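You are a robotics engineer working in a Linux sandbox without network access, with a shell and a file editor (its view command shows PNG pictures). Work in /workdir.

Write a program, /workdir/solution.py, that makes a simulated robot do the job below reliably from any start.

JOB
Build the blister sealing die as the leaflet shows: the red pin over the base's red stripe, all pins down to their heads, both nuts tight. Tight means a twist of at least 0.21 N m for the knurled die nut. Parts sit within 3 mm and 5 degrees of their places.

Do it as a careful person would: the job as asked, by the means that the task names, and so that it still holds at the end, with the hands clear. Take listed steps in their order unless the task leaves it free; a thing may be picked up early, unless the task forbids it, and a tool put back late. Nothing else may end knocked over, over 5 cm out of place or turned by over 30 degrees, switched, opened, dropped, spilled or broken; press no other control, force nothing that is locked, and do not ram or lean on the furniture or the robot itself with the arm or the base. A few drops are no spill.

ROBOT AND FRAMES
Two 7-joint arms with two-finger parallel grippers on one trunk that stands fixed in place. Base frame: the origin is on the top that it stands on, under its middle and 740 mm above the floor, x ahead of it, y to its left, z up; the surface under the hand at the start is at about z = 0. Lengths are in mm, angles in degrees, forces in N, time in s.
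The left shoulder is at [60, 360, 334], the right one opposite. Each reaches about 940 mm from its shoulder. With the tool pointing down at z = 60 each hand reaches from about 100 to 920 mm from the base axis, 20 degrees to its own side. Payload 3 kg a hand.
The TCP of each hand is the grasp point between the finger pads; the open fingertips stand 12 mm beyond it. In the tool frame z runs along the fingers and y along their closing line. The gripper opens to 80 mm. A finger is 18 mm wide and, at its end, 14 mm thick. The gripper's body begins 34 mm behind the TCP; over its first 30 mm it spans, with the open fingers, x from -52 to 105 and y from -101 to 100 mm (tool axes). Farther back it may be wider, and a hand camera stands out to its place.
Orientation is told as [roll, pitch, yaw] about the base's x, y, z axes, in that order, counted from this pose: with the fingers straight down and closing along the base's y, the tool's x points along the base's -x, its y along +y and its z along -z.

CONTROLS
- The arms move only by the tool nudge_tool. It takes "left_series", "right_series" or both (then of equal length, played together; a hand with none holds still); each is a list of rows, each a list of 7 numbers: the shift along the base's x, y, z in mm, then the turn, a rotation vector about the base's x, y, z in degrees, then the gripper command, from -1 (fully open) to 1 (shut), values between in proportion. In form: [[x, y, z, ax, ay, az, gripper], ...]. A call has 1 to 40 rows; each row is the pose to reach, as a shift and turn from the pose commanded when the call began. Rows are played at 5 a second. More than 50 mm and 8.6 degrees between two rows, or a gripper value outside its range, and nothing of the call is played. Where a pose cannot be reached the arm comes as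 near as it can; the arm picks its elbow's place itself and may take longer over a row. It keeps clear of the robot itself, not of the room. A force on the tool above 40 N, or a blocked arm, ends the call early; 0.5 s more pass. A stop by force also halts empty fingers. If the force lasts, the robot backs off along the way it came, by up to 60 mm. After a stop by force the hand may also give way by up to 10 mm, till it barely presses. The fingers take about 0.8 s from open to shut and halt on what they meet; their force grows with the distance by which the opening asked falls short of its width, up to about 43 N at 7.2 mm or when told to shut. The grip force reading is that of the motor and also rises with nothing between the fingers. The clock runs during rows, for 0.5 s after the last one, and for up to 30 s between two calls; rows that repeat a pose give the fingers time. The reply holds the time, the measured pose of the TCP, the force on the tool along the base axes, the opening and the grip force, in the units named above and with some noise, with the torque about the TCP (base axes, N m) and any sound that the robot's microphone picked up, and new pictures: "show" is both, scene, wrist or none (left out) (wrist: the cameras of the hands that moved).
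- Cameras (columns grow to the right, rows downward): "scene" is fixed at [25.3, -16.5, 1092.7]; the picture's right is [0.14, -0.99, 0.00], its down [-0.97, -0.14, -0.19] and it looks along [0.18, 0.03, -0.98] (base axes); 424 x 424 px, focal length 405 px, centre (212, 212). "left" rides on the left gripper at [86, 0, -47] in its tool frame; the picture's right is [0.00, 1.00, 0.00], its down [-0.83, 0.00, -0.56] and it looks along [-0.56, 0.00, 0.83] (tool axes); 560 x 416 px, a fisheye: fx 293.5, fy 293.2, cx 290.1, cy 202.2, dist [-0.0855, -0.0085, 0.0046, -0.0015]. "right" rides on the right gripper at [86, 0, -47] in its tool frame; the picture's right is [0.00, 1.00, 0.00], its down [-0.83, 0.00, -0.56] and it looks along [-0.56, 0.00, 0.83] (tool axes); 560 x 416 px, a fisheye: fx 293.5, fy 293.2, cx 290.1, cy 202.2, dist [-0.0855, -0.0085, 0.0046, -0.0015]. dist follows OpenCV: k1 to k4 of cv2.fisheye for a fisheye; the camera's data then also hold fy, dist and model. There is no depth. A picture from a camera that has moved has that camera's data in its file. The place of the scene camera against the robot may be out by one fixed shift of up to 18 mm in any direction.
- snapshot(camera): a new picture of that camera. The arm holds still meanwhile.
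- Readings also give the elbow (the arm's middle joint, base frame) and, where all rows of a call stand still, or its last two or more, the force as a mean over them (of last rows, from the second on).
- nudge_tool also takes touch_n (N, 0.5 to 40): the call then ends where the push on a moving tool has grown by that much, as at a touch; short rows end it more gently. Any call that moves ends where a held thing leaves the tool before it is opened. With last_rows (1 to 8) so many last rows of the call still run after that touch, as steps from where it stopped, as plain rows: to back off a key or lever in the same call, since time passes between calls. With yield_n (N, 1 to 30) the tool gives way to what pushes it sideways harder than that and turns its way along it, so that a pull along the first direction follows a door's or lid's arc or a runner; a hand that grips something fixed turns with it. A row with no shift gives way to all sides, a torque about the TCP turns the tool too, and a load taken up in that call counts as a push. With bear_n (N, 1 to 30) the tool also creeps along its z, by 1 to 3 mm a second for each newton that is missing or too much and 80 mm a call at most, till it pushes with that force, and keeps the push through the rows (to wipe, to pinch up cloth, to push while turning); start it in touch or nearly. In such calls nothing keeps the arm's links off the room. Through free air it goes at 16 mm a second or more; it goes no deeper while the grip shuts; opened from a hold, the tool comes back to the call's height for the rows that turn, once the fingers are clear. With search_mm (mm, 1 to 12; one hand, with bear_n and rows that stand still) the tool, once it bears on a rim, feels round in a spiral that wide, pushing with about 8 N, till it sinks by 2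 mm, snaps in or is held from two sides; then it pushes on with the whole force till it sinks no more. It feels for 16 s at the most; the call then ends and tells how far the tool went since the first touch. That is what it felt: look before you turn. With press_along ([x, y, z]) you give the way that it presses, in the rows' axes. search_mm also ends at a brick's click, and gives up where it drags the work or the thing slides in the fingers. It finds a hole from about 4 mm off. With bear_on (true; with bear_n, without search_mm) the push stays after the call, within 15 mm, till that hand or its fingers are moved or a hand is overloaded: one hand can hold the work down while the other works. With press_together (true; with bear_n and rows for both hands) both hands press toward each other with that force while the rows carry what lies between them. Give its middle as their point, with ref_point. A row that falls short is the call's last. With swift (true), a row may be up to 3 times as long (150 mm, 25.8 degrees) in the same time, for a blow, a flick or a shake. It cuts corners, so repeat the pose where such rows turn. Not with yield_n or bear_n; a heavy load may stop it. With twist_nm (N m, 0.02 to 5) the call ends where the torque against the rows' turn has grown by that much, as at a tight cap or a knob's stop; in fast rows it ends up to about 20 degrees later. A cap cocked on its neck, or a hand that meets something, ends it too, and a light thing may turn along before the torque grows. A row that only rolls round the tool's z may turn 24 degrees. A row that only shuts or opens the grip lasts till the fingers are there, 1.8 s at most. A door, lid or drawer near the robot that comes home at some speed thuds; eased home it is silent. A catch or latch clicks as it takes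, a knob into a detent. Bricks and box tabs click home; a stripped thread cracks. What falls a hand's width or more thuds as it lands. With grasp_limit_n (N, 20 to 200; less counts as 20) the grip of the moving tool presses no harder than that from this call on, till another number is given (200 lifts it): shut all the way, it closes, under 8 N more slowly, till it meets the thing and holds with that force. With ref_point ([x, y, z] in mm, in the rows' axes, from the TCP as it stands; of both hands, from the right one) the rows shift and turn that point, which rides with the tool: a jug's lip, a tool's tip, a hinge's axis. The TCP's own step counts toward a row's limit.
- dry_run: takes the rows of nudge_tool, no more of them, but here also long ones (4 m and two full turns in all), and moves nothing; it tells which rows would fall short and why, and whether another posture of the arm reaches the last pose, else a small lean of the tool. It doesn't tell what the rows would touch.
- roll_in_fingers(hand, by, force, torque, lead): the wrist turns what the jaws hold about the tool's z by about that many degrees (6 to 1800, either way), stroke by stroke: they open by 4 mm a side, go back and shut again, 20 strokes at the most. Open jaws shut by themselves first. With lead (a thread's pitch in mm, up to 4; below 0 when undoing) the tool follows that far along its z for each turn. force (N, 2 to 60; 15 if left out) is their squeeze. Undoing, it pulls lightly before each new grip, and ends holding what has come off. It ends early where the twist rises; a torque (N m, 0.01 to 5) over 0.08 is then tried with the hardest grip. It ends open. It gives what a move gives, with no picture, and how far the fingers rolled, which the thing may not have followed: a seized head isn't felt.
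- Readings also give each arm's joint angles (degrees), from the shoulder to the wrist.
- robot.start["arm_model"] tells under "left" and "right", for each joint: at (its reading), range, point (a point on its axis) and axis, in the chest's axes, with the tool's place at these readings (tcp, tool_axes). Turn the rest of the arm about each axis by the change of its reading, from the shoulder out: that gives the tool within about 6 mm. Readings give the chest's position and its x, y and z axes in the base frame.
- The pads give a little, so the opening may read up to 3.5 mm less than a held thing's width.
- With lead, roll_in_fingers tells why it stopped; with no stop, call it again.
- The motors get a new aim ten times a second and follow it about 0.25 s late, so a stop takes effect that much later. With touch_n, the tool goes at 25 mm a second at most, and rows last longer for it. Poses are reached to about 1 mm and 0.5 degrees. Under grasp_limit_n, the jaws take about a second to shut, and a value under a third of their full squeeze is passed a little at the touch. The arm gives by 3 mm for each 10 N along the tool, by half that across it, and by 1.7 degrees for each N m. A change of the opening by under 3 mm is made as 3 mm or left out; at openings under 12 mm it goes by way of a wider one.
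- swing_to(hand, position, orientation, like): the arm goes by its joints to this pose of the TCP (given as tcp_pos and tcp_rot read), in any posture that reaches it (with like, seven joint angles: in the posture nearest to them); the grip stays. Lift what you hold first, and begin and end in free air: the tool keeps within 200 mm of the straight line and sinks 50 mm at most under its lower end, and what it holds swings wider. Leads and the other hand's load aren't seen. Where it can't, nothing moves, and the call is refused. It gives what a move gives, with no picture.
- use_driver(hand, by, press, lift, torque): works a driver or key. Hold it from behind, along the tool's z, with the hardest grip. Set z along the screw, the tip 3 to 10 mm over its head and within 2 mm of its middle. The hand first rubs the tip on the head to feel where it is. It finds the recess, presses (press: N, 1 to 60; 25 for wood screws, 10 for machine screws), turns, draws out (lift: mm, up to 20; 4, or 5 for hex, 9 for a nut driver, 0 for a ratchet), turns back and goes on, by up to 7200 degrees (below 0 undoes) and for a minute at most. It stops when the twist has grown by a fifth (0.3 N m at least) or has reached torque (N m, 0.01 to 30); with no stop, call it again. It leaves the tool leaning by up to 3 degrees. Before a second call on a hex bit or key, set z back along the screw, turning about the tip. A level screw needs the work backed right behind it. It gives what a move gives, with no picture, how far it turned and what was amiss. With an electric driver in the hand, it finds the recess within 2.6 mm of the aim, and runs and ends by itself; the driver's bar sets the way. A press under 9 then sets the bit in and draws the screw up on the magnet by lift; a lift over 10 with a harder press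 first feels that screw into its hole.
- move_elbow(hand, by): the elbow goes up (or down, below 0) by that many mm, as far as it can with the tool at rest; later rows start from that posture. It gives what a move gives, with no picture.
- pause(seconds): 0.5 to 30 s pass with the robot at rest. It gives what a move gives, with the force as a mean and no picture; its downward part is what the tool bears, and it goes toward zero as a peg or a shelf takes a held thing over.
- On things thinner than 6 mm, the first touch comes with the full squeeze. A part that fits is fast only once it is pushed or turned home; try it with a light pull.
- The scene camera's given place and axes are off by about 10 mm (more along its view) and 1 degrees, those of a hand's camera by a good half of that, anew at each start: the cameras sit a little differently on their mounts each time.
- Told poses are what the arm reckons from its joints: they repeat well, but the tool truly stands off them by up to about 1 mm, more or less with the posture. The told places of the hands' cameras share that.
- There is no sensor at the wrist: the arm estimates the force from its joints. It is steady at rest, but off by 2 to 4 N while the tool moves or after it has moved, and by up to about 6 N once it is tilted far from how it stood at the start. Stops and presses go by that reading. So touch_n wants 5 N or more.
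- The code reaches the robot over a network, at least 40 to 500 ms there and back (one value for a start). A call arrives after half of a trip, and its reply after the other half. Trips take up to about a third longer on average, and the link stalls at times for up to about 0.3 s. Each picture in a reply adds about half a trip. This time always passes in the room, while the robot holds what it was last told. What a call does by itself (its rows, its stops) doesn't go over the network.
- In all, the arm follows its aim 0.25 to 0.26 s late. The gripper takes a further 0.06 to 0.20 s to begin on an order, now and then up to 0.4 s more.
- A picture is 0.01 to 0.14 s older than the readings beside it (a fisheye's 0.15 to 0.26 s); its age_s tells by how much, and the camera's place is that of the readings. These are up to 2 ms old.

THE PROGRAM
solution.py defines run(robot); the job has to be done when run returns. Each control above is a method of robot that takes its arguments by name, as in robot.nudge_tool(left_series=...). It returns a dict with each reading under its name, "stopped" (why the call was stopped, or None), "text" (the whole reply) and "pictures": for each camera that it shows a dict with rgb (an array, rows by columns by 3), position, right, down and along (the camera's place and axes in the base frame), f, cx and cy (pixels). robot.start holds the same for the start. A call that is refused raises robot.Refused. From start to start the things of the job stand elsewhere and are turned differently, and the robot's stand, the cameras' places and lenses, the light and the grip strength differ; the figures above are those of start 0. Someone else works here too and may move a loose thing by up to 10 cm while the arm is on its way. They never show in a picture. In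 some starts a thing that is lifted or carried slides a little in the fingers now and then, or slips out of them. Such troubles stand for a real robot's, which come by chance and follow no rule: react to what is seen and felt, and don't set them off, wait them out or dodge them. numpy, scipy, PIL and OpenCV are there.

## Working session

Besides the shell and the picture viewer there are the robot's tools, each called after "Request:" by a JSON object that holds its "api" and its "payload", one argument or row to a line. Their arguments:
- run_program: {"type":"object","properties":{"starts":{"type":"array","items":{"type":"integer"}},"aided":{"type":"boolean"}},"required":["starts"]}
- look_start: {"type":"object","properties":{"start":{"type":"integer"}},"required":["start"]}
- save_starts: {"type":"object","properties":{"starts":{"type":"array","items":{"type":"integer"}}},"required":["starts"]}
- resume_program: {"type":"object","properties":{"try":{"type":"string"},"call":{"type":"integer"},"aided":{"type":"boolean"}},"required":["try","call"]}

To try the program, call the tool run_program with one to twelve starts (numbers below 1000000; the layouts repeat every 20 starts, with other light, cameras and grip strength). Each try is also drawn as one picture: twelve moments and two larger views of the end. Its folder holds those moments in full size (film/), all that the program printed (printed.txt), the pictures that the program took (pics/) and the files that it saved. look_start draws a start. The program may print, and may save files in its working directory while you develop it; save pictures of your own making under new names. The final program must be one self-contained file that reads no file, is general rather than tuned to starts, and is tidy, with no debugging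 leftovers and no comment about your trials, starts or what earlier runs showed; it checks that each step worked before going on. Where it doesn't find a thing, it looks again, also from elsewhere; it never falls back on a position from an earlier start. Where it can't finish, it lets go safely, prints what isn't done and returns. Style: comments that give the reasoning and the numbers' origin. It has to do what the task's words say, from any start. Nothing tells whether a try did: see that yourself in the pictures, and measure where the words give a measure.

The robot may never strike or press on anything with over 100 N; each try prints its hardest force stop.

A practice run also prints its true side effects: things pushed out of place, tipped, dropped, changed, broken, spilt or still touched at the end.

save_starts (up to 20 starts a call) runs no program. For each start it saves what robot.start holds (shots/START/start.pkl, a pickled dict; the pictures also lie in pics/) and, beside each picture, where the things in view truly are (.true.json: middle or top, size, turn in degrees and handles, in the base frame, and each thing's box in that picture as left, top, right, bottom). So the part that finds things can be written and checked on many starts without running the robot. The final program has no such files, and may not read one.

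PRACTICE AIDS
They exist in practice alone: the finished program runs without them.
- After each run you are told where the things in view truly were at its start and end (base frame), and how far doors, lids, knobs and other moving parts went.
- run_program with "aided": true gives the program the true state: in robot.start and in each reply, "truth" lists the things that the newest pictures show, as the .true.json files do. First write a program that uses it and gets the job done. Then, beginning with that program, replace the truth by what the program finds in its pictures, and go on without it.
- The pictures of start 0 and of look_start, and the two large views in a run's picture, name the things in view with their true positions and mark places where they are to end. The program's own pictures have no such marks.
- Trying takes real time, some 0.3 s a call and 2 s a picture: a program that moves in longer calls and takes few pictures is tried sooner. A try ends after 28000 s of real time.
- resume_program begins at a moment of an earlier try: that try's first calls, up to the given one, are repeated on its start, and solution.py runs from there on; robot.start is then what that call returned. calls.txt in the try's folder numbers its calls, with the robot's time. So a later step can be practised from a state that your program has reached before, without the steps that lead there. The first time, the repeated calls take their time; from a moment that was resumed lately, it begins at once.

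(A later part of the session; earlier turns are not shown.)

```bash
cd /workdir && cat src/50_hand.py src/60_plan.py
```

```text
# ------------------------------------------------------------------ one arm

def finger_points(opening, margin=0.0):
    """Both fingers in the tool frame: 18 by 14 mm at the pads, bent outward toward the palm."""
    layers = []
    for z in np.linspace(TIP, -34, 10):
        half, outer = np.interp(z, [-34, -8], [11, 9]) + margin, np.interp(z, [-24, -6], [28, 14]) + margin
        layers.append(shell((-half, 0, z), (half, outer, z), 4.0) if z == TIP else
                      rectangle(half + 2, outer / 2, (0, outer / 2), 5.0)[0].clip((-half, 0, 0), (half, 99, 0)) + z * UP)
    one = np.vstack(layers) + [0, opening / 2, 0]
    return np.vstack([one, one * [1, -1, 1]])


# The rest of the hand, measured in the other hand's pictures.
CAMERA_PLACE = vec(86, 0, -47)
HEAD = np.vstack([shell((-22, -101, -104), (22, 101, -34), 10),                                   # palm
                  shell((-52, -16, -83), (-28, 16, -46), 10),                                     # connector box
                  Pose([95, 0, -66], turn([0, 1, 0], 45)).apply(shell([-12] * 3, [12] * 3, 8)),   # camera
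                  shell((30, -13, -80), (80, 13, -72), 10)]                                       # its bracket
                 + [circle(28) * 46 - back * UP for back in range(120, 301, 30)])                 # the last link
# That link bulges on one side, which depends on the posture; so it counts as bulging all round.
BODY = np.vstack([HEAD] + [circle(52) * r - back * UP for r, back in ((66, 115), (88, 115), (88, 150))])
WRIST_BACK = 207.0      # from the TCP to the sixth joint's level, by the arm model
HOVER, OVERVIEW = 45.0, 115.0       # the heights over a grasp from which the part is looked at
# The camera's pole and the arms' feet: place and the radius that the robot keeps clear, as dry runs show.
COLUMNS = [((0, 0), 34), ((60, 360), 100), ((60, -360), 100)]


def on_columns(points):
    return np.any([np.hypot(points[..., 0] - x, points[..., 1] - y) < radius for (x, y), radius in COLUMNS], 0)


def crowded(poses):
    """At which of these poses the hand would meet the robot itself."""
    return on_columns(placed(HEAD[::3], poses)).any(1)


class Trouble(Exception):
    """A step went wrong in a way that a fresh look, first of all at this place, and another try may mend."""

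    def __init__(self, text, place=None):
        super().__init__(text)
        self.place = place


class Stuck(Trouble):
    """A part can't be got at where it lies."""


def between(a, b, share):
    return a.nudged(share * vec(b.p - a.p, turn_between(a.R, b.R)))


def apart(a, b):
    """Distance and angle between two poses."""
    return length(b.p - a.p), float(np.degrees(np.arccos(np.clip((np.sum(a.R * b.R) - 1) / 2, -1, 1))))


def within(a, b, shift, degrees):
    return bool(np.all(np.less(apart(a, b), (shift, degrees))))


def subdivide(start, waypoints, step, step_degrees):
    poses = []
    for a, b in zip([start] + list(waypoints), waypoints):
        count = int(np.ceil(max(*np.divide(apart(a, b), (step, step_degrees)), 1)))
        poses += [between(a, b, (k + 1) / count) for k in range(count)]
    return poses


def thinned(poses, count):
    return [poses[k] for k in np.unique(np.linspace(0, len(poses) - 1, count).round().astype(int))]


def turned_about(pose, point, degrees):
    """The pose turned about the upright line through the point."""
    return Pose(point, turn(UP, degrees)) @ pose.shifted(-point)


class Hand:
    MID_TWIST = -45.0       # the middle of the last joint's range of -209 to 119 degrees

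    def __init__(self, robot, side):
        self.robot, self.side = robot, side
        self.sign = 1 if side == "left" else -1
        self.shoulder = vec(robot.start["arm_model"][side]["point"][1]) + robot.start["chest position"]
        self.note(robot.start)
        self.aim, self.grip = self.pose, -1.0
        self.mount_error = np.zeros(6)
        self.base = None        # the die's base as this arm reckons it, which cancels most of the arm's own error
        self.load = None        # the thing in the fingers
        self.held = None        # its pose in the tool frame
        self.shunned = []       # (pose, cost): tool poses that were out of reach or led to trouble

    # ---- commands

    def note(self, reply):
        roll, pitch, yaw = reply[self.side + "_tcp_rot"]
        self.pose = Pose(reply[self.side + "_tcp_pos"], tool(yaw, pitch, roll))
        self.opening = reply[self.side + "_grip_width"]
        self.joints = reply[self.side + "_joint angles"]
        self.stopped = reply.get("stopped") or ""

    def rows(self, poses):
        series, last = [], np.zeros(3)
        for pose in poses:
            short = turn_between(self.aim.R, pose.R)
            last = min(short, short - 360 * unit(short), key=lambda way: length(way - last))   # on past half a turn
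            series.append(vec(pose.p - self.aim.p, last, self.grip).tolist())
        return {self.side + "_series": series}

    def send(self, poses, **options):
        self.note(self.robot.nudge_tool(**self.rows(poses), show="none", **options))
        there = not self.stopped and "bear_n" not in options and within(self.pose, poses[-1], 4, 2.5)
        self.aim = poses[-1] if there else self.pose
        self.check_load()
        return there

    def play(self, poses, **options):
        """Play these rows; True if the tool got to the last one."""
        for first in range(0, len(poses), 20):      # 20 rows turn by less than 180 degrees
            part = poses[first:first + 20]
            there = self.send(part, **options)
            if not (there or options or self.stopped) and within(self.pose, part[-1], 45, 8):
                there = self.send(part[-1:] * 3)        # gives a lagging elbow time to come round
            if not there:
                return False
        return True

    def check_load(self):
        if self.load and self.opening < self.load.kind.span(self.held) - 5:
            name, self.load = self.load.kind.name, None
            raise Trouble(f"the {name} slipped out of the fingers", self.pose.p)

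    def move(self, *waypoints, step=45, step_degrees=8, **options):
        return self.play(subdivide(self.aim, waypoints, step, step_degrees), **options)

    def go(self, *waypoints, **options):
        if not self.move(*waypoints, **options):
            self.shunned.append((waypoints[-1], 3))
            raise Trouble(f"the {self.side} arm was held up: {self.stopped or 'out of reach'}")

    def feel(self, shift, force, step):
        """Shift the tool so, unless the force comes first; gives how much of the way is left."""
        start, way = self.aim, unit(shift)
        self.move(start.shifted(shift), step=step, touch_n=force)
        gone = (self.pose.p - start.p) @ way
        if "row's line" in self.stopped:
            self.aim = start.shifted(gone * way)
        return length(shift) - gone

    def feel_to(self, z, force, step):
        """Straight up or down to this height, unless the force comes first; gives the height reached."""
        self.feel((z - self.aim.p[2]) * UP, force, step)
        return self.pose.p[2]

    def prepare(self, width):
        """Have the jaws go to this opening during the next move."""
        self.grip = float(np.clip(1 - width / 40, -1, 1))

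    def set_opening(self, width, squeeze=200):
        self.prepare(width)
        self.play([self.aim], grasp_limit_n=squeeze)

    def roll(self, **options):
        self.note(self.robot.roll_in_fingers(hand=self.side, **options))
        self.aim = self.pose
        self.prepare(self.opening)

    def retire(self, goal, heights):
        """Go to this high pose, and there bring the elbow back over the line from shoulder to hand,
        from where the arm has the most ways open."""
        try:
            self.travel(goal, heights)
        except Trouble:     # where the rows can't get there, the swing still can, from above all things
            self.go(Pose(vec(self.aim.p[:2], goal.p[2]), self.aim.R))
        heading = -self.sign * self.polar(goal)[0]
        with contextlib.suppress(self.robot.Refused):
            self.note(self.robot.swing_to(hand=self.side, position=goal.p.tolist(), orientation=[0, 0, 0],
                                          like=[heading, -30, 0, 135, 0, 75, heading]))
            self.aim = self.pose

    def look(self):
        self.note(self.robot.pause(seconds=0.5))    # a picture is up to 0.26 s old; the arm must be still by then
        picture = self.robot.snapshot(camera=self.side)["pictures"][self.side]
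        return View(picture, self.pose, self.opening, self.mount_error)

    def reach(self, *legs):
        """How many of these legs the arm can follow to their ends; its elbow may lag a little on the way."""
        legs = [[*thinned(leg, 9), leg[-1]] for leg in legs]
        text = self.robot.dry_run(**self.rows(sum(legs, [])))["text"]
        short = [int(row) for rows in re.findall(r"fall short: row ([\d, ]+)", text) for row in re.findall(r"\d+", rows)]
        ends = np.cumsum([len(leg) for leg in legs])
        for count, (leg, end) in enumerate(zip(legs, ends)):
            if end in short or sum(end - len(leg) < row < end for row in short) > 2:
                return count
        return len(legs)

    # ---- reach and ways

    def polar(self, pose, twist_near=MID_TWIST):
        """Bearing and radius of the wrist from the shoulder; twist (about the last joint's angle), pitch, roll."""
        off, axes = pose.p - WRIST_BACK * pose.axis - self.shoulder, pose.R @ TOOL_DOWN
        twist = self.sign * (bearing(axes[:, 0]) - bearing(off))
        return vec(bearing(off), np.hypot(*off[:2]), twist_near + (twist - twist_near + 180) % 360 - 180,
                   -np.degrees(np.arcsin(axes[2, 0].clip(-1, 1))), bearing(axes[2, :0:-1]))

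    def strain(self, pose):
        """A cost that grows toward the limits of reach, as dry runs map them, and is infinite beyond."""
        heading, radius, twist, _, _ = self.polar(pose)
        outward = -pose.axis @ turn(UP, heading)[:, 0]      # a wrist that leans outward runs out of joint 6
        if not (295 < radius < 788 and -190 < twist < 100):
            return np.inf
        cost = ((twist - self.MID_TWIST) / 130) ** 4 + ((radius - 540) / 250) ** 8 + (max(outward, 0) / 0.35) ** 2
        for other, weight in self.shunned:
            shift, degrees = apart(pose, other)
            cost += weight * np.exp(-(np.hypot(*(pose.p - other.p)[:2]) / 25) ** 2 - (degrees / 14) ** 2)
        return cost

    def forearm(self, poses):
        """The underside of wrist and forearm at these poses; the forearm rises by 20 degrees or more."""
        wrists = np.array([pose.p - WRIST_BACK * pose.axis for pose in poses])
        inward = unit((self.shoulder - wrists) * [1, 1, 0])
        clouds = [wrists + run * inward + side * np.cross(UP, inward) + (0.35 * max(run - 88, 0) - 70) * UP
                  for run in range(30, 340, 30) for side in (-60, -30, 0, 30, 60)]
        return np.stack(clouds, 1)

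    def route(self, start, goal, heights, cargo=()):
        """Poses that swing round the shoulder, within reach, from over start to over goal, 25 mm over all."""
        a, b = self.polar(start, self.joints[6] if start is self.aim else self.MID_TWIST), self.polar(goal)
        poses = []
        for share in np.linspace(0, 1, 2 + int(np.max(np.abs(b - a) / [2.5, 30, 4.5, 5, 5]))):
            heading, radius, twist, pitch, roll = a + share * (b - a)
            axes = tool(heading + self.sign * twist, pitch, roll)
            place = self.shoulder + radius * turn(UP, heading)[:, 0] + WRIST_BACK * axes[:, 2]
            poses.append(Pose(vec(place[:2], start.p[2] + share * (goal.p[2] - start.p[2])), axes))
        bulk = np.vstack([BODY, finger_points(80), finger_points(0), *cargo])
        gaps = np.minimum(heights.gaps(placed(bulk, poses), 20), heights.gaps(self.forearm(poses), 20))
        needed = np.array([pose.p[2] for pose in poses]) + np.maximum(25 - gaps, 0)
        levels = np.minimum(np.maximum.accumulate(needed), np.maximum.accumulate(needed[::-1])[::-1])
        return [pose.raised(level - pose.p[2]) for pose, level in zip(poses, levels)]

    def clear_of(self, heights, pose):
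        return self.route(pose, pose, heights)[-1]

    def overview(self, grasp, heights):
        """The pose for a first look at a grasp; drawn in, since a raised arm reaches less far past the other."""
        heading, radius = self.polar(grasp)[:2]
        return self.clear_of(heights, grasp.shifted(OVERVIEW * UP + np.clip(600 - radius, -70, 0) * turn(UP, heading)[:, 0]))

    def travel(self, goal, heights):
        way = self.route(self.aim, goal, heights, self.held.apply(self.load.kind.shape.bulk) if self.load else ())
        # The way up and the way down are calls of their own, so that no corner is cut.
        if way[0].p[2] > self.aim.p[2] + 3:
            self.go(way[0], step=30)
        if way[-1].p[2] > goal.p[2] + 3:
            self.go(*way[1:])
            self.go(goal, step=30)
        else:
            self.go(*way[1:-1], goal)


# ------------------------------------------------------------------ choosing grasps

class Seat:
    """Where a part may go: its poses there, how far it sinks along the stud or hole that guides it, and
    how far short of the end it is let go: by fall as a rule, by slack at the most."""

    def __init__(self, kind, poses, depth=0.0, fall=0.0, slack=0.0, on_base=True):
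        self.kind, self.local, self.on_base = kind, poses, on_base
        self.depth, self.fall, self.slack = depth, fall, slack
        self.threaded = on_base and kind is DIE_NUT
        self.cost = 0.0         # of a resting place: that of going on from it
        self.leeway = 0.0       # and the tilt from which the part still settles there

    def poses(self, hand):
        return [hand.base @ pose for pose in self.local] if self.on_base else self.local

    def home(self, hand):
        """The part's pose in the finished die."""
        return self.poses(hand)[0].raised(STACK - THREAD_START if self.threaded else 0)


def spun(place):
    return [Pose(place, turn(UP, spin)) for spin in range(0, 360, 15)]


# Heights over the base's top. The studs rise 54 mm; spacer 28, cavity plate 10 and gasket 5 make a stack of 43.
STUD_HEIGHT, STACK = 54.0, 43.0
THREAD_START = 51.0         # a nut drops 3 mm over the stud's plain end before the thread takes it
FIRST_STROKE = -150.0       # clockwise, to start a nut


def leaflet_seats():
    """The seats in the leaflet's order; those of one kind may be filled in any order."""
    return [*(Seat(DIE_SPACER, spun(vec(stud, 0)), STUD_HEIGHT, 2.5, 40) for stud in STUD_HOLES),
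            Seat(CAVITY_PLATE, [Pose([0, 0, 38])], STUD_HEIGHT - 28, 2.5, 8),
            Seat(GASKET, [Pose([0, 0, STACK])], STUD_HEIGHT - 38, 2.5, 7),
            *(Seat(BRASS_PIN, spun(vec(hole, STACK - 18)), 18, 3.5, 8) for hole in BRASS_HOLES),
            Seat(RED_PIN, spun(vec(RED_HOLE, STACK - 18)), 18, 3.5, 8),
            *(Seat(DIE_NUT, spun(vec(stud, THREAD_START)), STUD_HEIGHT - THREAD_START) for stud in STUD_HOLES)]


Grasp = namedtuple("Grasp", "cost hand pose held")
Placing = namedtuple("Placing", "cost part short")      # the part's pose, and how far above it the hand must stop

PLAY = 6.0                  # between each open finger and the part


def grasp_poses(thing):
    """Tool poses that close on the thing, each as (cost, pose, the ends of the band that is gripped)."""
    kind, pose = thing.kind, thing.pose
    leans, sides = [0, *(s * lean for lean in (10, 20, 30, 40, 45, 50) for s in (-1, 1))], [0, -4, 4]
    if kind.shape is PLATE:     # off its middle, its weight tries to turn it in the fingers
        holds = [((x / 22) ** 2, s * pose.R[:, 1], vec(x, y, 0) + np.outer(kind.band, UP))
                 for x in range(-45, 46, 15) for y in (-WEB_Y, WEB_Y) for s in (-1, 1)]
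        leans, sides = range(-30, 31, 5), [0]
    elif abs(pose.axis[2]) > 0.99:
        holds = [(0, closing, np.outer(kind.band, UP)) for closing in circle(24)]
    else:
        holds = [(0, s * unit(np.cross(UP, pose.axis)), np.outer(kind.band, UP)) for s in (-1, 1)]
        holds += [(1, s * pose.axis, np.outer((0, kind.shape.height), UP)) for s in (-1, 1) if abs(pose.axis[2]) < 0.25]
        sides += [-7, 7]
    lift = (kind.hold - np.mean(kind.band)) * max(pose.axis[2], 0)
    for (cost, closing, ends), lean in itertools.product(holds, leans):
        level, band = unit(closing * [1, 1, 0]), pose.apply(ends)
        axes = shortest_turn(level, closing) @ tool(bearing(level) - 90, lean)
        for side in sides:
            place = band.mean(0) + lift * along_pads(axes) + side * np.cross(UP, level)
            yield cost + (lean / 28) ** 2 + abs(side) / 6, Pose(place, axes), band


def along_pads(axes):
    """The direction nearest to straight up in which open fingers slide past what is between them."""
    return unit(UP - axes[2, 1] * axes[:, 1])


def as_held(thing, grasp):
    """The thing's pose in the tool frame; a spacer has no top, so it counts from the end toward the hand."""
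    pose = thing.pose
    if thing.kind is DIE_SPACER and pose.axis @ grasp.axis > 0:
        pose = pose @ Pose(SPACER.height * UP, turn([1, 0, 0], 180))
    return grasp.inverse() @ pose


def centred(kind, held):
    """The pose in the tool frame that shutting jaws give the part: square between the pads, in their middle."""
    spot = np.mean(kind.band) * UP
    if kind.shape is PLATE:
        spot[:2] = held.inverse().p[:2] * [1, 0] + [0, np.sign(held.inverse().p[1]) * WEB_Y]
        squared = shortest_turn(held.R[:, 1], held.R[:, 1] * [0, 1, 0]) @ held.R
    elif end_on(held):
        spot, squared = kind.shape.middle, shortest_turn(held.axis, held.axis * [0, 1, 0]) @ held.R
    else:
        squared = shortest_turn(held.axis, held.axis * [1, 0, 1]) @ held.R
    return Pose(held.apply(spot) * [1, 0, 1] - squared @ spot, squared)


def grasps(hand, thing, others):
    """The ways in which this hand can take the thing from among the others, a Grasp each."""
    options = [(cost + hand.strain(pose), pose, band) for cost, pose, band in grasp_poses(thing)]
    options = [option for option in options if option[0] < 30]
    if not options:
        return []
    around, with_it = Heights(others), Heights(others + [thing])
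    poses = [pose for _, pose, _ in options]
    spans = [thing.kind.span(as_held(thing, pose)) for pose in poses]
    opened = {span: finger_points(span + 2 * PLAY, 1.5) for span in set(spans)}
    fingers, body = placed([opened[span] for span in spans], poses), placed(BODY, poses)
    # Where something is in the way, the grasp is taken that much higher up. A plate on the table needs all its height.
    rises = -np.minimum.reduce([around.gaps(fingers) - (0 if thing.kind.shape is PLATE else 1),
                                with_it.gaps(body, 4) - 3, around.gaps(hand.forearm(poses), 20) - 10]).clip(max=0)
    tight = 0.8 * (around.gaps(fingers, 4) + rises < -1e-3) + 0.4 * (around.gaps(body, 12) + rises < 0)
    hidden = ~around.shows(placed(CAMERA_PLACE[None], poses)[:, 0] + HOVER * UP, np.array([b.mean(0) for *_, b in options]))
    found = []
    for (cost, pose, band), rise, extra, barred in zip(options, rises, tight + 1.5 * hidden, crowded(poses)):
        pose = pose.raised(rise)
        line = pose.local(np.linspace(*band, 25))
        reach = length(band[1] - band[0])
        covered = reach * np.mean((np.abs(line[:, 0]) < 8.5) & (line[:, 2] > -7) & (line[:, 2] < TIP - 0.5))
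        if covered >= min(4, 0.6 * reach) and not barred:
            found.append(Grasp(cost + extra + 3 * max(1 - covered / min(reach, 11), 0), hand, pose, as_held(thing, pose)))
    return found


def eased(part, held, seat):
    """The part's pose at a resting place, tipped within the leeway so that the hand leans by less."""
    down, shape = (part @ held.inverse()).axis, seat.kind.shape
    tip = np.clip(angle(down, -UP) - 25, 0, seat.leeway)
    if not tip:
        return part
    middle = part.apply(shape.middle)
    part = Pose(middle, turn(np.cross(down, -UP), tip)) @ part.shifted(-middle)
    return part.raised(-part.apply(shape.bulk)[:, 2].min())


def best_placing(hand, held, seat, around):
    """The easiest way to bring a part that is held so to the seat: a Placing, or None."""
    parts, back = [eased(part, held, seat) for part in seat.poses(hand)], held.inverse()
    tools = [part @ back for part in parts]
    leans = np.array([180 - pose.tilt for pose in tools])
    if leans.min() > (12 if seat.threaded else 56):
        return None
    costs, shorts = (leans / 40) ** 2, np.zeros(len(tools))
    for degrees in np.linspace(0, FIRST_STROKE, 6) if seat.threaded else [0]:
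        poses = [turned_about(pose, part.p, degrees) for pose, part in zip(tools, parts)]
        fingers, body = placed(finger_points(seat.kind.span(held) + 2 * PLAY), poses), placed(BODY, poses)
        shorts = np.maximum.reduce([shorts, -around.gaps(fingers), 3 - around.gaps(body, 4),
                                    10 - around.gaps(hand.forearm(poses), 20)])
        costs += [hand.strain(pose) / (3 if seat.threaded else 1) for pose in poses]
        costs += 0.4 * (around.gaps(body, 12) + shorts < 0)
    if seat.threaded:       # the stroke must not pass the end of the last joint
        costs[np.array([not -190 < hand.polar(pose)[2] + hand.sign * FIRST_STROKE < 100 for pose in tools])] = np.inf
    costs = np.where((shorts > seat.slack + 0.5) | (leans > 56) | crowded(tools), np.inf, costs + shorts / 6)
    best = int(costs.argmin())
    return Placing(costs[best], parts[best], shorts[best]) if np.isfinite(costs[best]) else None


class Placer:
    """Pairs grasps with placings among these things, and remembers the placings that it has worked out."""

    def __init__(self, things):
        self.around, self.known = Heights(things), {}

    def cost(self, grasp, seat):
        # Grasps that differ only by a turn about a round part's axis place it alike.
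        axes = grasp.held.R if seat.kind.shape is PLATE else grasp.held.axis
        key = grasp.hand, seat, *np.rint(grasp.held.p), *np.rint(20 * axes.ravel())
            placing = best_placing(grasp.hand, grasp.held, seat, self.around)
            self.known[key] = placing.cost if placing else np.inf
        return grasp.cost + self.known[key] + seat.cost

    def best_plan(self, options, seats):
        """The cheapest pair of a grasp and a placing: (grasp, seat, placing), or None."""
        best, least = None, np.inf
        for grasp, seat in sorted(itertools.product(options, seats), key=lambda pair: pair[0].cost + pair[1].cost):
            if grasp.cost + seat.cost >= least:
                break
            if self.cost(grasp, seat) < least:
                placing = best_placing(grasp.hand, grasp.held, seat, self.around)
                if placing:
                    best, least = (grasp, seat, placing), self.cost(grasp, seat)
        return best


def resting_seats(thing, hands, around, lying):
    """Clear places that both arms reach, to put a part down and take it anew: upright, or lying any way round."""
    if thing.kind.shape is PLATE:
        return [Seat(thing.kind, [thing.pose], slack=4, on_base=False)]
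    room = ndimage.distance_transform_edt(around.z < 1, Heights.STEP) * ((Heights.X > 140) & (Heights.X < 560))
    for hand in hands:
        room *= np.abs(np.hypot(Heights.X - hand.shoulder[0], Heights.Y - hand.shoulder[1]) - 535) < 215
    seats = []
    for _ in range(5):
        cell = np.unravel_index(room.argmax(), room.shape)
        spot = vec(Heights.X[cell], Heights.Y[cell], 0)
        if room[cell] < 28:
            break
        room *= np.hypot(Heights.X - spot[0], Heights.Y - spot[1]) > 90
        for axis in circle(8) if lying else [UP]:
            poses = [thing.kind.shape.resting(axis).shifted(spot) @ spin for spin in spun(np.zeros(3))]
            tippy = thing.kind.shape is PIN and not lying       # a pin stands on its tip only if set down truly
            seats.append(Seat(thing.kind, poses, slack=1 if tippy else 4, on_base=False))
            seats[-1].leeway = 0 if tippy else 12
    return seats
```

```bash
cd /workdir && sed -n 1,290p src/70_job.py
```

```text
# ------------------------------------------------------------------ the job

# Tool poses (x, y, z, pitch) from which the hands' cameras cover the table; all are over the leaflet's top.
SURVEY = {"left": [(420, 260, 380, 5), (360, 340, 320, 28), (340, -30, 320, 28)],
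          "right": [(420, -330, 380, 5), (360, -420, 320, 28), (340, -30, 320, 28)]}
SURVEY_SHIFTS = [(0, 0, 0), (70, -60, 0), (-40, -110, 0), (40, 60, 0)]      # for one survey after another
ROUND_THE_DIE = [(0, 25, 170), (55, 10, 190), (0, 0, 130), (-55, 10, 190), (-95, 20, 220)]     # yaw, pitch, z
ROUND_A_SPOT = (-130, -45, 40)      # twists of the hand
PARK = (370, 560, 420)      # leaves the other arm the most room
BENCH_HALF = (415, 615)     # from the base's middle to just short of the bench's edges, ahead and sideways
SETBACKS = 16               # goes in a row without progress, after which the job is given up
PITCH = 1.25                # of the studs' M8 thread


def looking_at(point, yaw, pitch, z):
    """The tool pose at height z that has the point a little above the fingers in the picture."""
    axes = tool(yaw, pitch)
    camera, sight = axes @ CAMERA_PLACE, axes @ [-0.45, 0, 0.89]
    return Pose(point + (z + camera[2] - point[2]) / sight[2] * sight - camera, axes)


def is_turned(thing):
    return isinstance(thing.kind.shape, Turned)


class Job:
    def __init__(self, robot):
        self.robot = robot
        self.hands = [Hand(robot, "left"), Hand(robot, "right")]
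        self.active = None          # the hand that is over the table; the other one is parked
        self.seats = leaflet_seats()
        self.fixtures, self.stands = {}, {}
        self.loose = []             # the parts that are still to be fitted
        self.built = {}             # seat: the part on it
        self.tight = set()          # the seats whose nuts are tight
        self.doubts = []            # things that a close look did not bear out
        self.mishap = None          # where something went wrong since the last good pick
        self.shifts = itertools.cycle(SURVEY_SHIFTS)

    def things(self, but=None):
        base = self.fixtures.get(BLUE_BASE)
        studs = [Thing(STEEL_STUD, base.pose @ Pose(vec(stud, 0))) for stud in STUD_HOLES if base]
        known = [*self.fixtures.values(), *self.stands.values(), *studs, *self.built.values(), *self.loose]
        return [thing for thing in known if thing is not but]

    def open_seats(self, kind=None):
        return [seat for seat in self.seats if seat not in self.built and kind in (None, seat.kind)]

    def slack_nuts(self):
        return [seat for seat in self.built if seat.threaded and seat not in self.tight]

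    # ---- moving about

    def airspace(self, but=None):
        """What a hand keeps above on its way: a pin may stand anywhere, and so may a leaflet not yet seen."""
        return Heights(self.things(but), least=40 if PAPER in self.fixtures else Tent.HEIGHT)

    def travel(self, hand, goal):
        self.use(hand)
        hand.travel(goal, self.airspace(hand.load))

    def use(self, hand):
        if self.active is not hand:
            self.park()
            self.active = hand

    def park(self):
        if self.active:
            self.active.retire(Pose(np.multiply(PARK, (1, self.active.sign, 1)), tool()), self.airspace())
            self.active = None

    def views_from(self, hand, poses):
        """Pictures from those of the poses that the hand can get to."""
        self.use(hand)
        hand.prepare(80)
        airspace, views = self.airspace(), []
        for pose in poses:
            pose = hand.clear_of(airspace, pose)
            if hand.reach(hand.route(hand.aim, pose, airspace)):
                with contextlib.suppress(Trouble):      # the picture is of use from wherever the hand got to
                    hand.travel(pose, airspace)
                views.append(hand.look())
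        return views or [hand.look()]

    def views_of_die(self, hand, base):
        return self.views_from(hand, [looking_at(base.p, hand.sign * yaw, *rest) for yaw, *rest in ROUND_THE_DIE])

    def views_near(self, place):
        poses = {hand: [looking_at(place * [1, 1, 0], bearing(place - hand.shoulder) + hand.sign * twist, 10, 190)
                        for twist in ROUND_A_SPOT] for hand in self.hands}
        hand = self.handiest(lambda hand: np.mean([min(hand.strain(pose), 5) for pose in poses[hand]]))
        return self.views_from(hand, poses[hand])

    def handiest(self, cost):
        return min(self.hands, key=lambda hand: cost(hand) + 0.5 * (hand is not self.active))

    def forget_shunned(self):
        for hand in self.hands:
            hand.shunned.clear()

    def survey_views(self):
        shift, order = next(self.shifts), sorted(self.hands, key=lambda hand: hand is not self.active)
        return {hand: self.views_from(hand, [Pose(vec(place) + np.multiply(shift, (1, hand.sign, 1)), tool(0, pitch))
                                             for *place, pitch in SURVEY[hand.side]]) for hand in order}

    # ---- taking stock

    def set_up(self):
        """Find the base, calibrate both hand cameras on it, and take stock of everything else."""
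        for hand in self.hands:
            hand.go(Pose(vec(hand.aim.p[:2], PARK[2]), hand.aim.R))
        for hand in self.hands[::-1]:
            self.use(hand)
        for tries_left in reversed(range(len(SURVEY_SHIFTS))):
            surveyed = self.survey_views()
            views = sum(surveyed.values(), [])
            self.find_fixtures(views)
            base = (PAPER in self.fixtures or not tries_left) and find_base(views, Heights(self.things()))
            if base and all(self.calibrate(hand, base) for hand in reversed(surveyed)):
                break
        else:
            raise Trouble("the die's base was not found")
        self.fixtures[BLUE_BASE] = Thing(BLUE_BASE, between(*(hand.base for hand in self.hands), 0.5))
        for hand, own in surveyed.items():
            for view in own:
                view.correct(hand.mount_error)
        self.take_stock(views)

    def calibrate(self, hand, rough):
        views = self.views_of_die(hand, rough)
        hand.mount_error, hand.base, quality = calibrate(views, rough)
        return len(views) >= 3 and quality > 0.75

    def find_fixtures(self, views):
        """Leaflet, tray and rack; only a clear find replaces an earlier one."""
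        pose = find_leaflet(views)
        if pose:
            self.fixtures[PAPER] = Thing(PAPER, pose)
        leaflet = Heights([thing for thing in self.things() if thing.kind is PAPER])
        for kind, top in ((GREY_TRAY, TRAY_TOP), (WHITE_RACK, RACK_TOP)):
            pose = find_slab(views, kind, top, leaflet, 0.55 if kind in self.fixtures else 0.25)
            if pose:
                self.fixtures[kind] = Thing(kind, pose)

    def take_stock(self, views, hanging=()):
        """Find the loose parts anew; hanging are those already seen above their seats."""
        self.find_fixtures(views)
        earlier, self.loose = self.loose, list(hanging)
        for kind in (CAVITY_PLATE, GASKET):
            if self.missing(kind):
                pose = find_plate(views, kind, Heights(self.things()))
                self.loose += [Thing(kind, pose)] if pose else [thing for thing in earlier if thing.kind is kind]
                if pose:        # when first seen, it lies squarely on its stand
                    self.stands.setdefault(kind, Thing(WOODEN_STAND, Pose(vec(pose.p[:2], STAND_TOP), pose.R)))
        floor = Heights(self.things())
        plan = Plan(views, 20, floor, draped=True)
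        on_bench = np.all(np.abs(plan.points - self.fixtures[BLUE_BASE].pose.p)[..., :2] < BENCH_HALF, -1)
        searched = on_bench & (floor.under(plan.points) < 60) & ~on_columns(plan.points)
        for kind in (DIE_SPACER, BRASS_PIN, RED_PIN, DIE_NUT):
            if self.missing(kind):
                found = [(score * self.likelihood(thing, floor), thing)
                         for score, thing in find_turned(plan, kind, floor, searched)]
                # A part that is hidden now is taken to be where it was, unless a better find turns up.
                found += [(0.45, thing) for thing in earlier if thing.kind is kind
                          and not near_any(thing, [other for _, other in found])]
                ranked = [thing for _, thing in sorted(found, key=lambda entry: -entry[0])
                          if not near_any(thing, self.things())]
                self.loose += ranked[:self.missing(kind)]
        # Awkward parts come first, while the die is lowest: those that have fallen over, then the nearest.
        self.loose.sort(key=lambda thing: (thing.pose.tilt < 20, self.gap_to_die(thing)))

    def missing(self, kind):
        return max(len(self.open_seats(kind)) - sum(thing.kind is kind for thing in self.loose), 0)

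    def likelihood(self, thing, floor):
        """A part lies on top of other things only near where it fell; a find that failed before counts less."""
        perched = floor.under(thing.middle) > 8
        fallen = self.mishap is not None and length((thing.middle - self.mishap)[:2]) < 150
        return (0.7 if perched and not fallen else 1) * 0.6 ** sum(near_any(thing, [doubt]) for doubt in self.doubts)

    def gap_to_die(self, thing):
        return length(np.maximum(np.abs(self.fixtures[BLUE_BASE].pose.local(thing.middle)[:2]) - BASE.half, 0))

    def seen_on(self, seat, hand, views):
        """The seat's part as these views show it, and its height over its final place; None if it isn't there."""
        home = seat.home(hand)
        score, pose = fit_seated(views, seat.kind, home, 13 if seat.threaded else seat.depth)
        if score < (0.5 if seat.kind.shape is PLATE else 0.33):        # an empty stud or hole scores up to 0.3
            return None, np.inf
        bulk = seat.kind.shape.bulk
        return Thing(seat.kind, pose), float((pose.apply(bulk) - home.apply(bulk))[:, 2].max())

    def review(self, hand):
        """Look the die over: are its pins still down, and is a part on a seat that is due?

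        Gives the views, and the parts that hang above their seats."""
        views, hanging = self.views_of_die(hand, hand.base), []
        due = [seat for first in self.open_seats()[:1] for seat in self.open_seats(first.kind)]
        for seat in due + [seat for seat in self.built if seat.kind.shape is PIN]:
            thing, height = self.seen_on(seat, hand, views)
            self.built.pop(seat, None)
            if thing and (seat.threaded or height < 3):     # five views tell a height to about 2 mm
                self.built[seat] = thing
            elif thing:
                hanging.append(thing)
        self.loose = hanging + [thing for thing in self.loose if not near_any(thing, [*hanging, *self.built.values()])]
        return views, hanging

    def recover(self):
        """Put down what is held, and take stock anew: at the mishap, of the die, and of the whole table."""
        self.unload()
        views = [] if self.mishap is None else self.views_near(self.mishap)
        of_die, hanging = self.review(self.active or self.hands[0])
        self.take_stock(views + of_die + sum(self.survey_views().values(), []), hanging)

    def unload(self):
        hand = self.active
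        if hand and hand.load:
            thing, around = hand.load, Heights(self.things())
            with contextlib.suppress(Trouble):
                self.place(hand, [seat for lying in (False, True)
                                  for seat in resting_seats(thing, self.hands, around, lying)])
            if hand.load:       # no better way is left than straight down
                hand.feel_to(0, 6, step=4)
                self.let_go(hand, thing.kind.span(hand.held))

    # ---- planning one part's way

    def all_grasps(self, thing, others):
        return [grasp for hand in self.hands for grasp in grasps(hand, thing, others)]

    def destinations(self, thing, direct):
        """The open seats; failing those, resting places from which the part can go on, upright ones first."""
        onward = self.open_seats(thing.kind)
        if direct:
            yield onward
        others = self.things(but=thing)
        placer = Placer(others)
        for lying in (False, True) if is_turned(thing) else ():
            rests = []
            for rest in resting_seats(thing, self.hands, placer.around, lying):
                plan = placer.best_plan(self.all_grasps(Thing(thing.kind, rest.local[0]), others), onward)
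                if plan:
                    rest.cost = plan[0].cost + plan[1].cost + plan[2].cost + length(rest.local[0].p - thing.pose.p) / 1000
                    rests.append(rest)
            rests.sort(key=lambda rest: rest.cost)
            yield rests[:12]
            onward = onward + rests[:2]     # so that an upside-down nut gets upright by way of its side

    def plan(self, thing, direct, kept):
        """A grasp of the thing and the seat to take it to; a grasp like the kept one is preferred."""
        others = self.things(but=thing)
        for targets in self.destinations(thing, direct):
            for _ in range(30):
                options = []
                for grasp in self.all_grasps(thing, others):
                    same = kept and grasp.hand is kept.hand and apart(grasp.pose, kept.pose)[1] < 12
                    options.append(grasp._replace(cost=grasp.cost + 0.3 * (grasp.hand is not self.active) - 0.6 * bool(same)))
                plan = Placer(others).best_plan(options, targets)
                if not plan:
                    break
                if self.within_reach(thing, *plan):
                    return plan[:2]
        raise Stuck(f"no way was found to take the {thing.kind.name}")

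    def within_reach(self, thing, grasp, seat, placing):
        """Try the whole way in a dry run; the end that fails is shunned from then on."""
        hand, airspace = grasp.hand, self.airspace(thing)
        self.use(hand)
        overview, seated = hand.overview(grasp.pose, airspace), placing.part @ grasp.held.inverse()
        onward = hand.route(grasp.pose, seated.raised(seat.depth), airspace, grasp.held.apply(thing.kind.shape.bulk))
        stroke = [turned_about(seated, placing.part.p, k / 4 * FIRST_STROKE) for k in range(5 if seat.threaded else 1)]
        legs = [hand.route(hand.aim, overview, airspace), [hand.clear_of(airspace, grasp.pose.raised(HOVER))], [grasp.pose],
                onward, stroke, [stroke[-1].raised(70)]]
        reached = hand.reach(*legs)
        if reached < len(legs):
            hand.shunned.append((grasp.pose if reached < 3 else seated, 4))
        return reached == len(legs)

    # ---- taking a part

    def approach(self, thing, direct):
        """Bring a hand over the thing and look closely, until the plan fits what is seen."""
        grasp = None
        for _ in range(4):
            looked = grasp
            grasp, seat = self.plan(thing, direct, kept=looked)
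            hand = grasp.hand
            if looked and hand is looked.hand and within(grasp.pose, looked.pose, 20, 20):
                return grasp, seat
```

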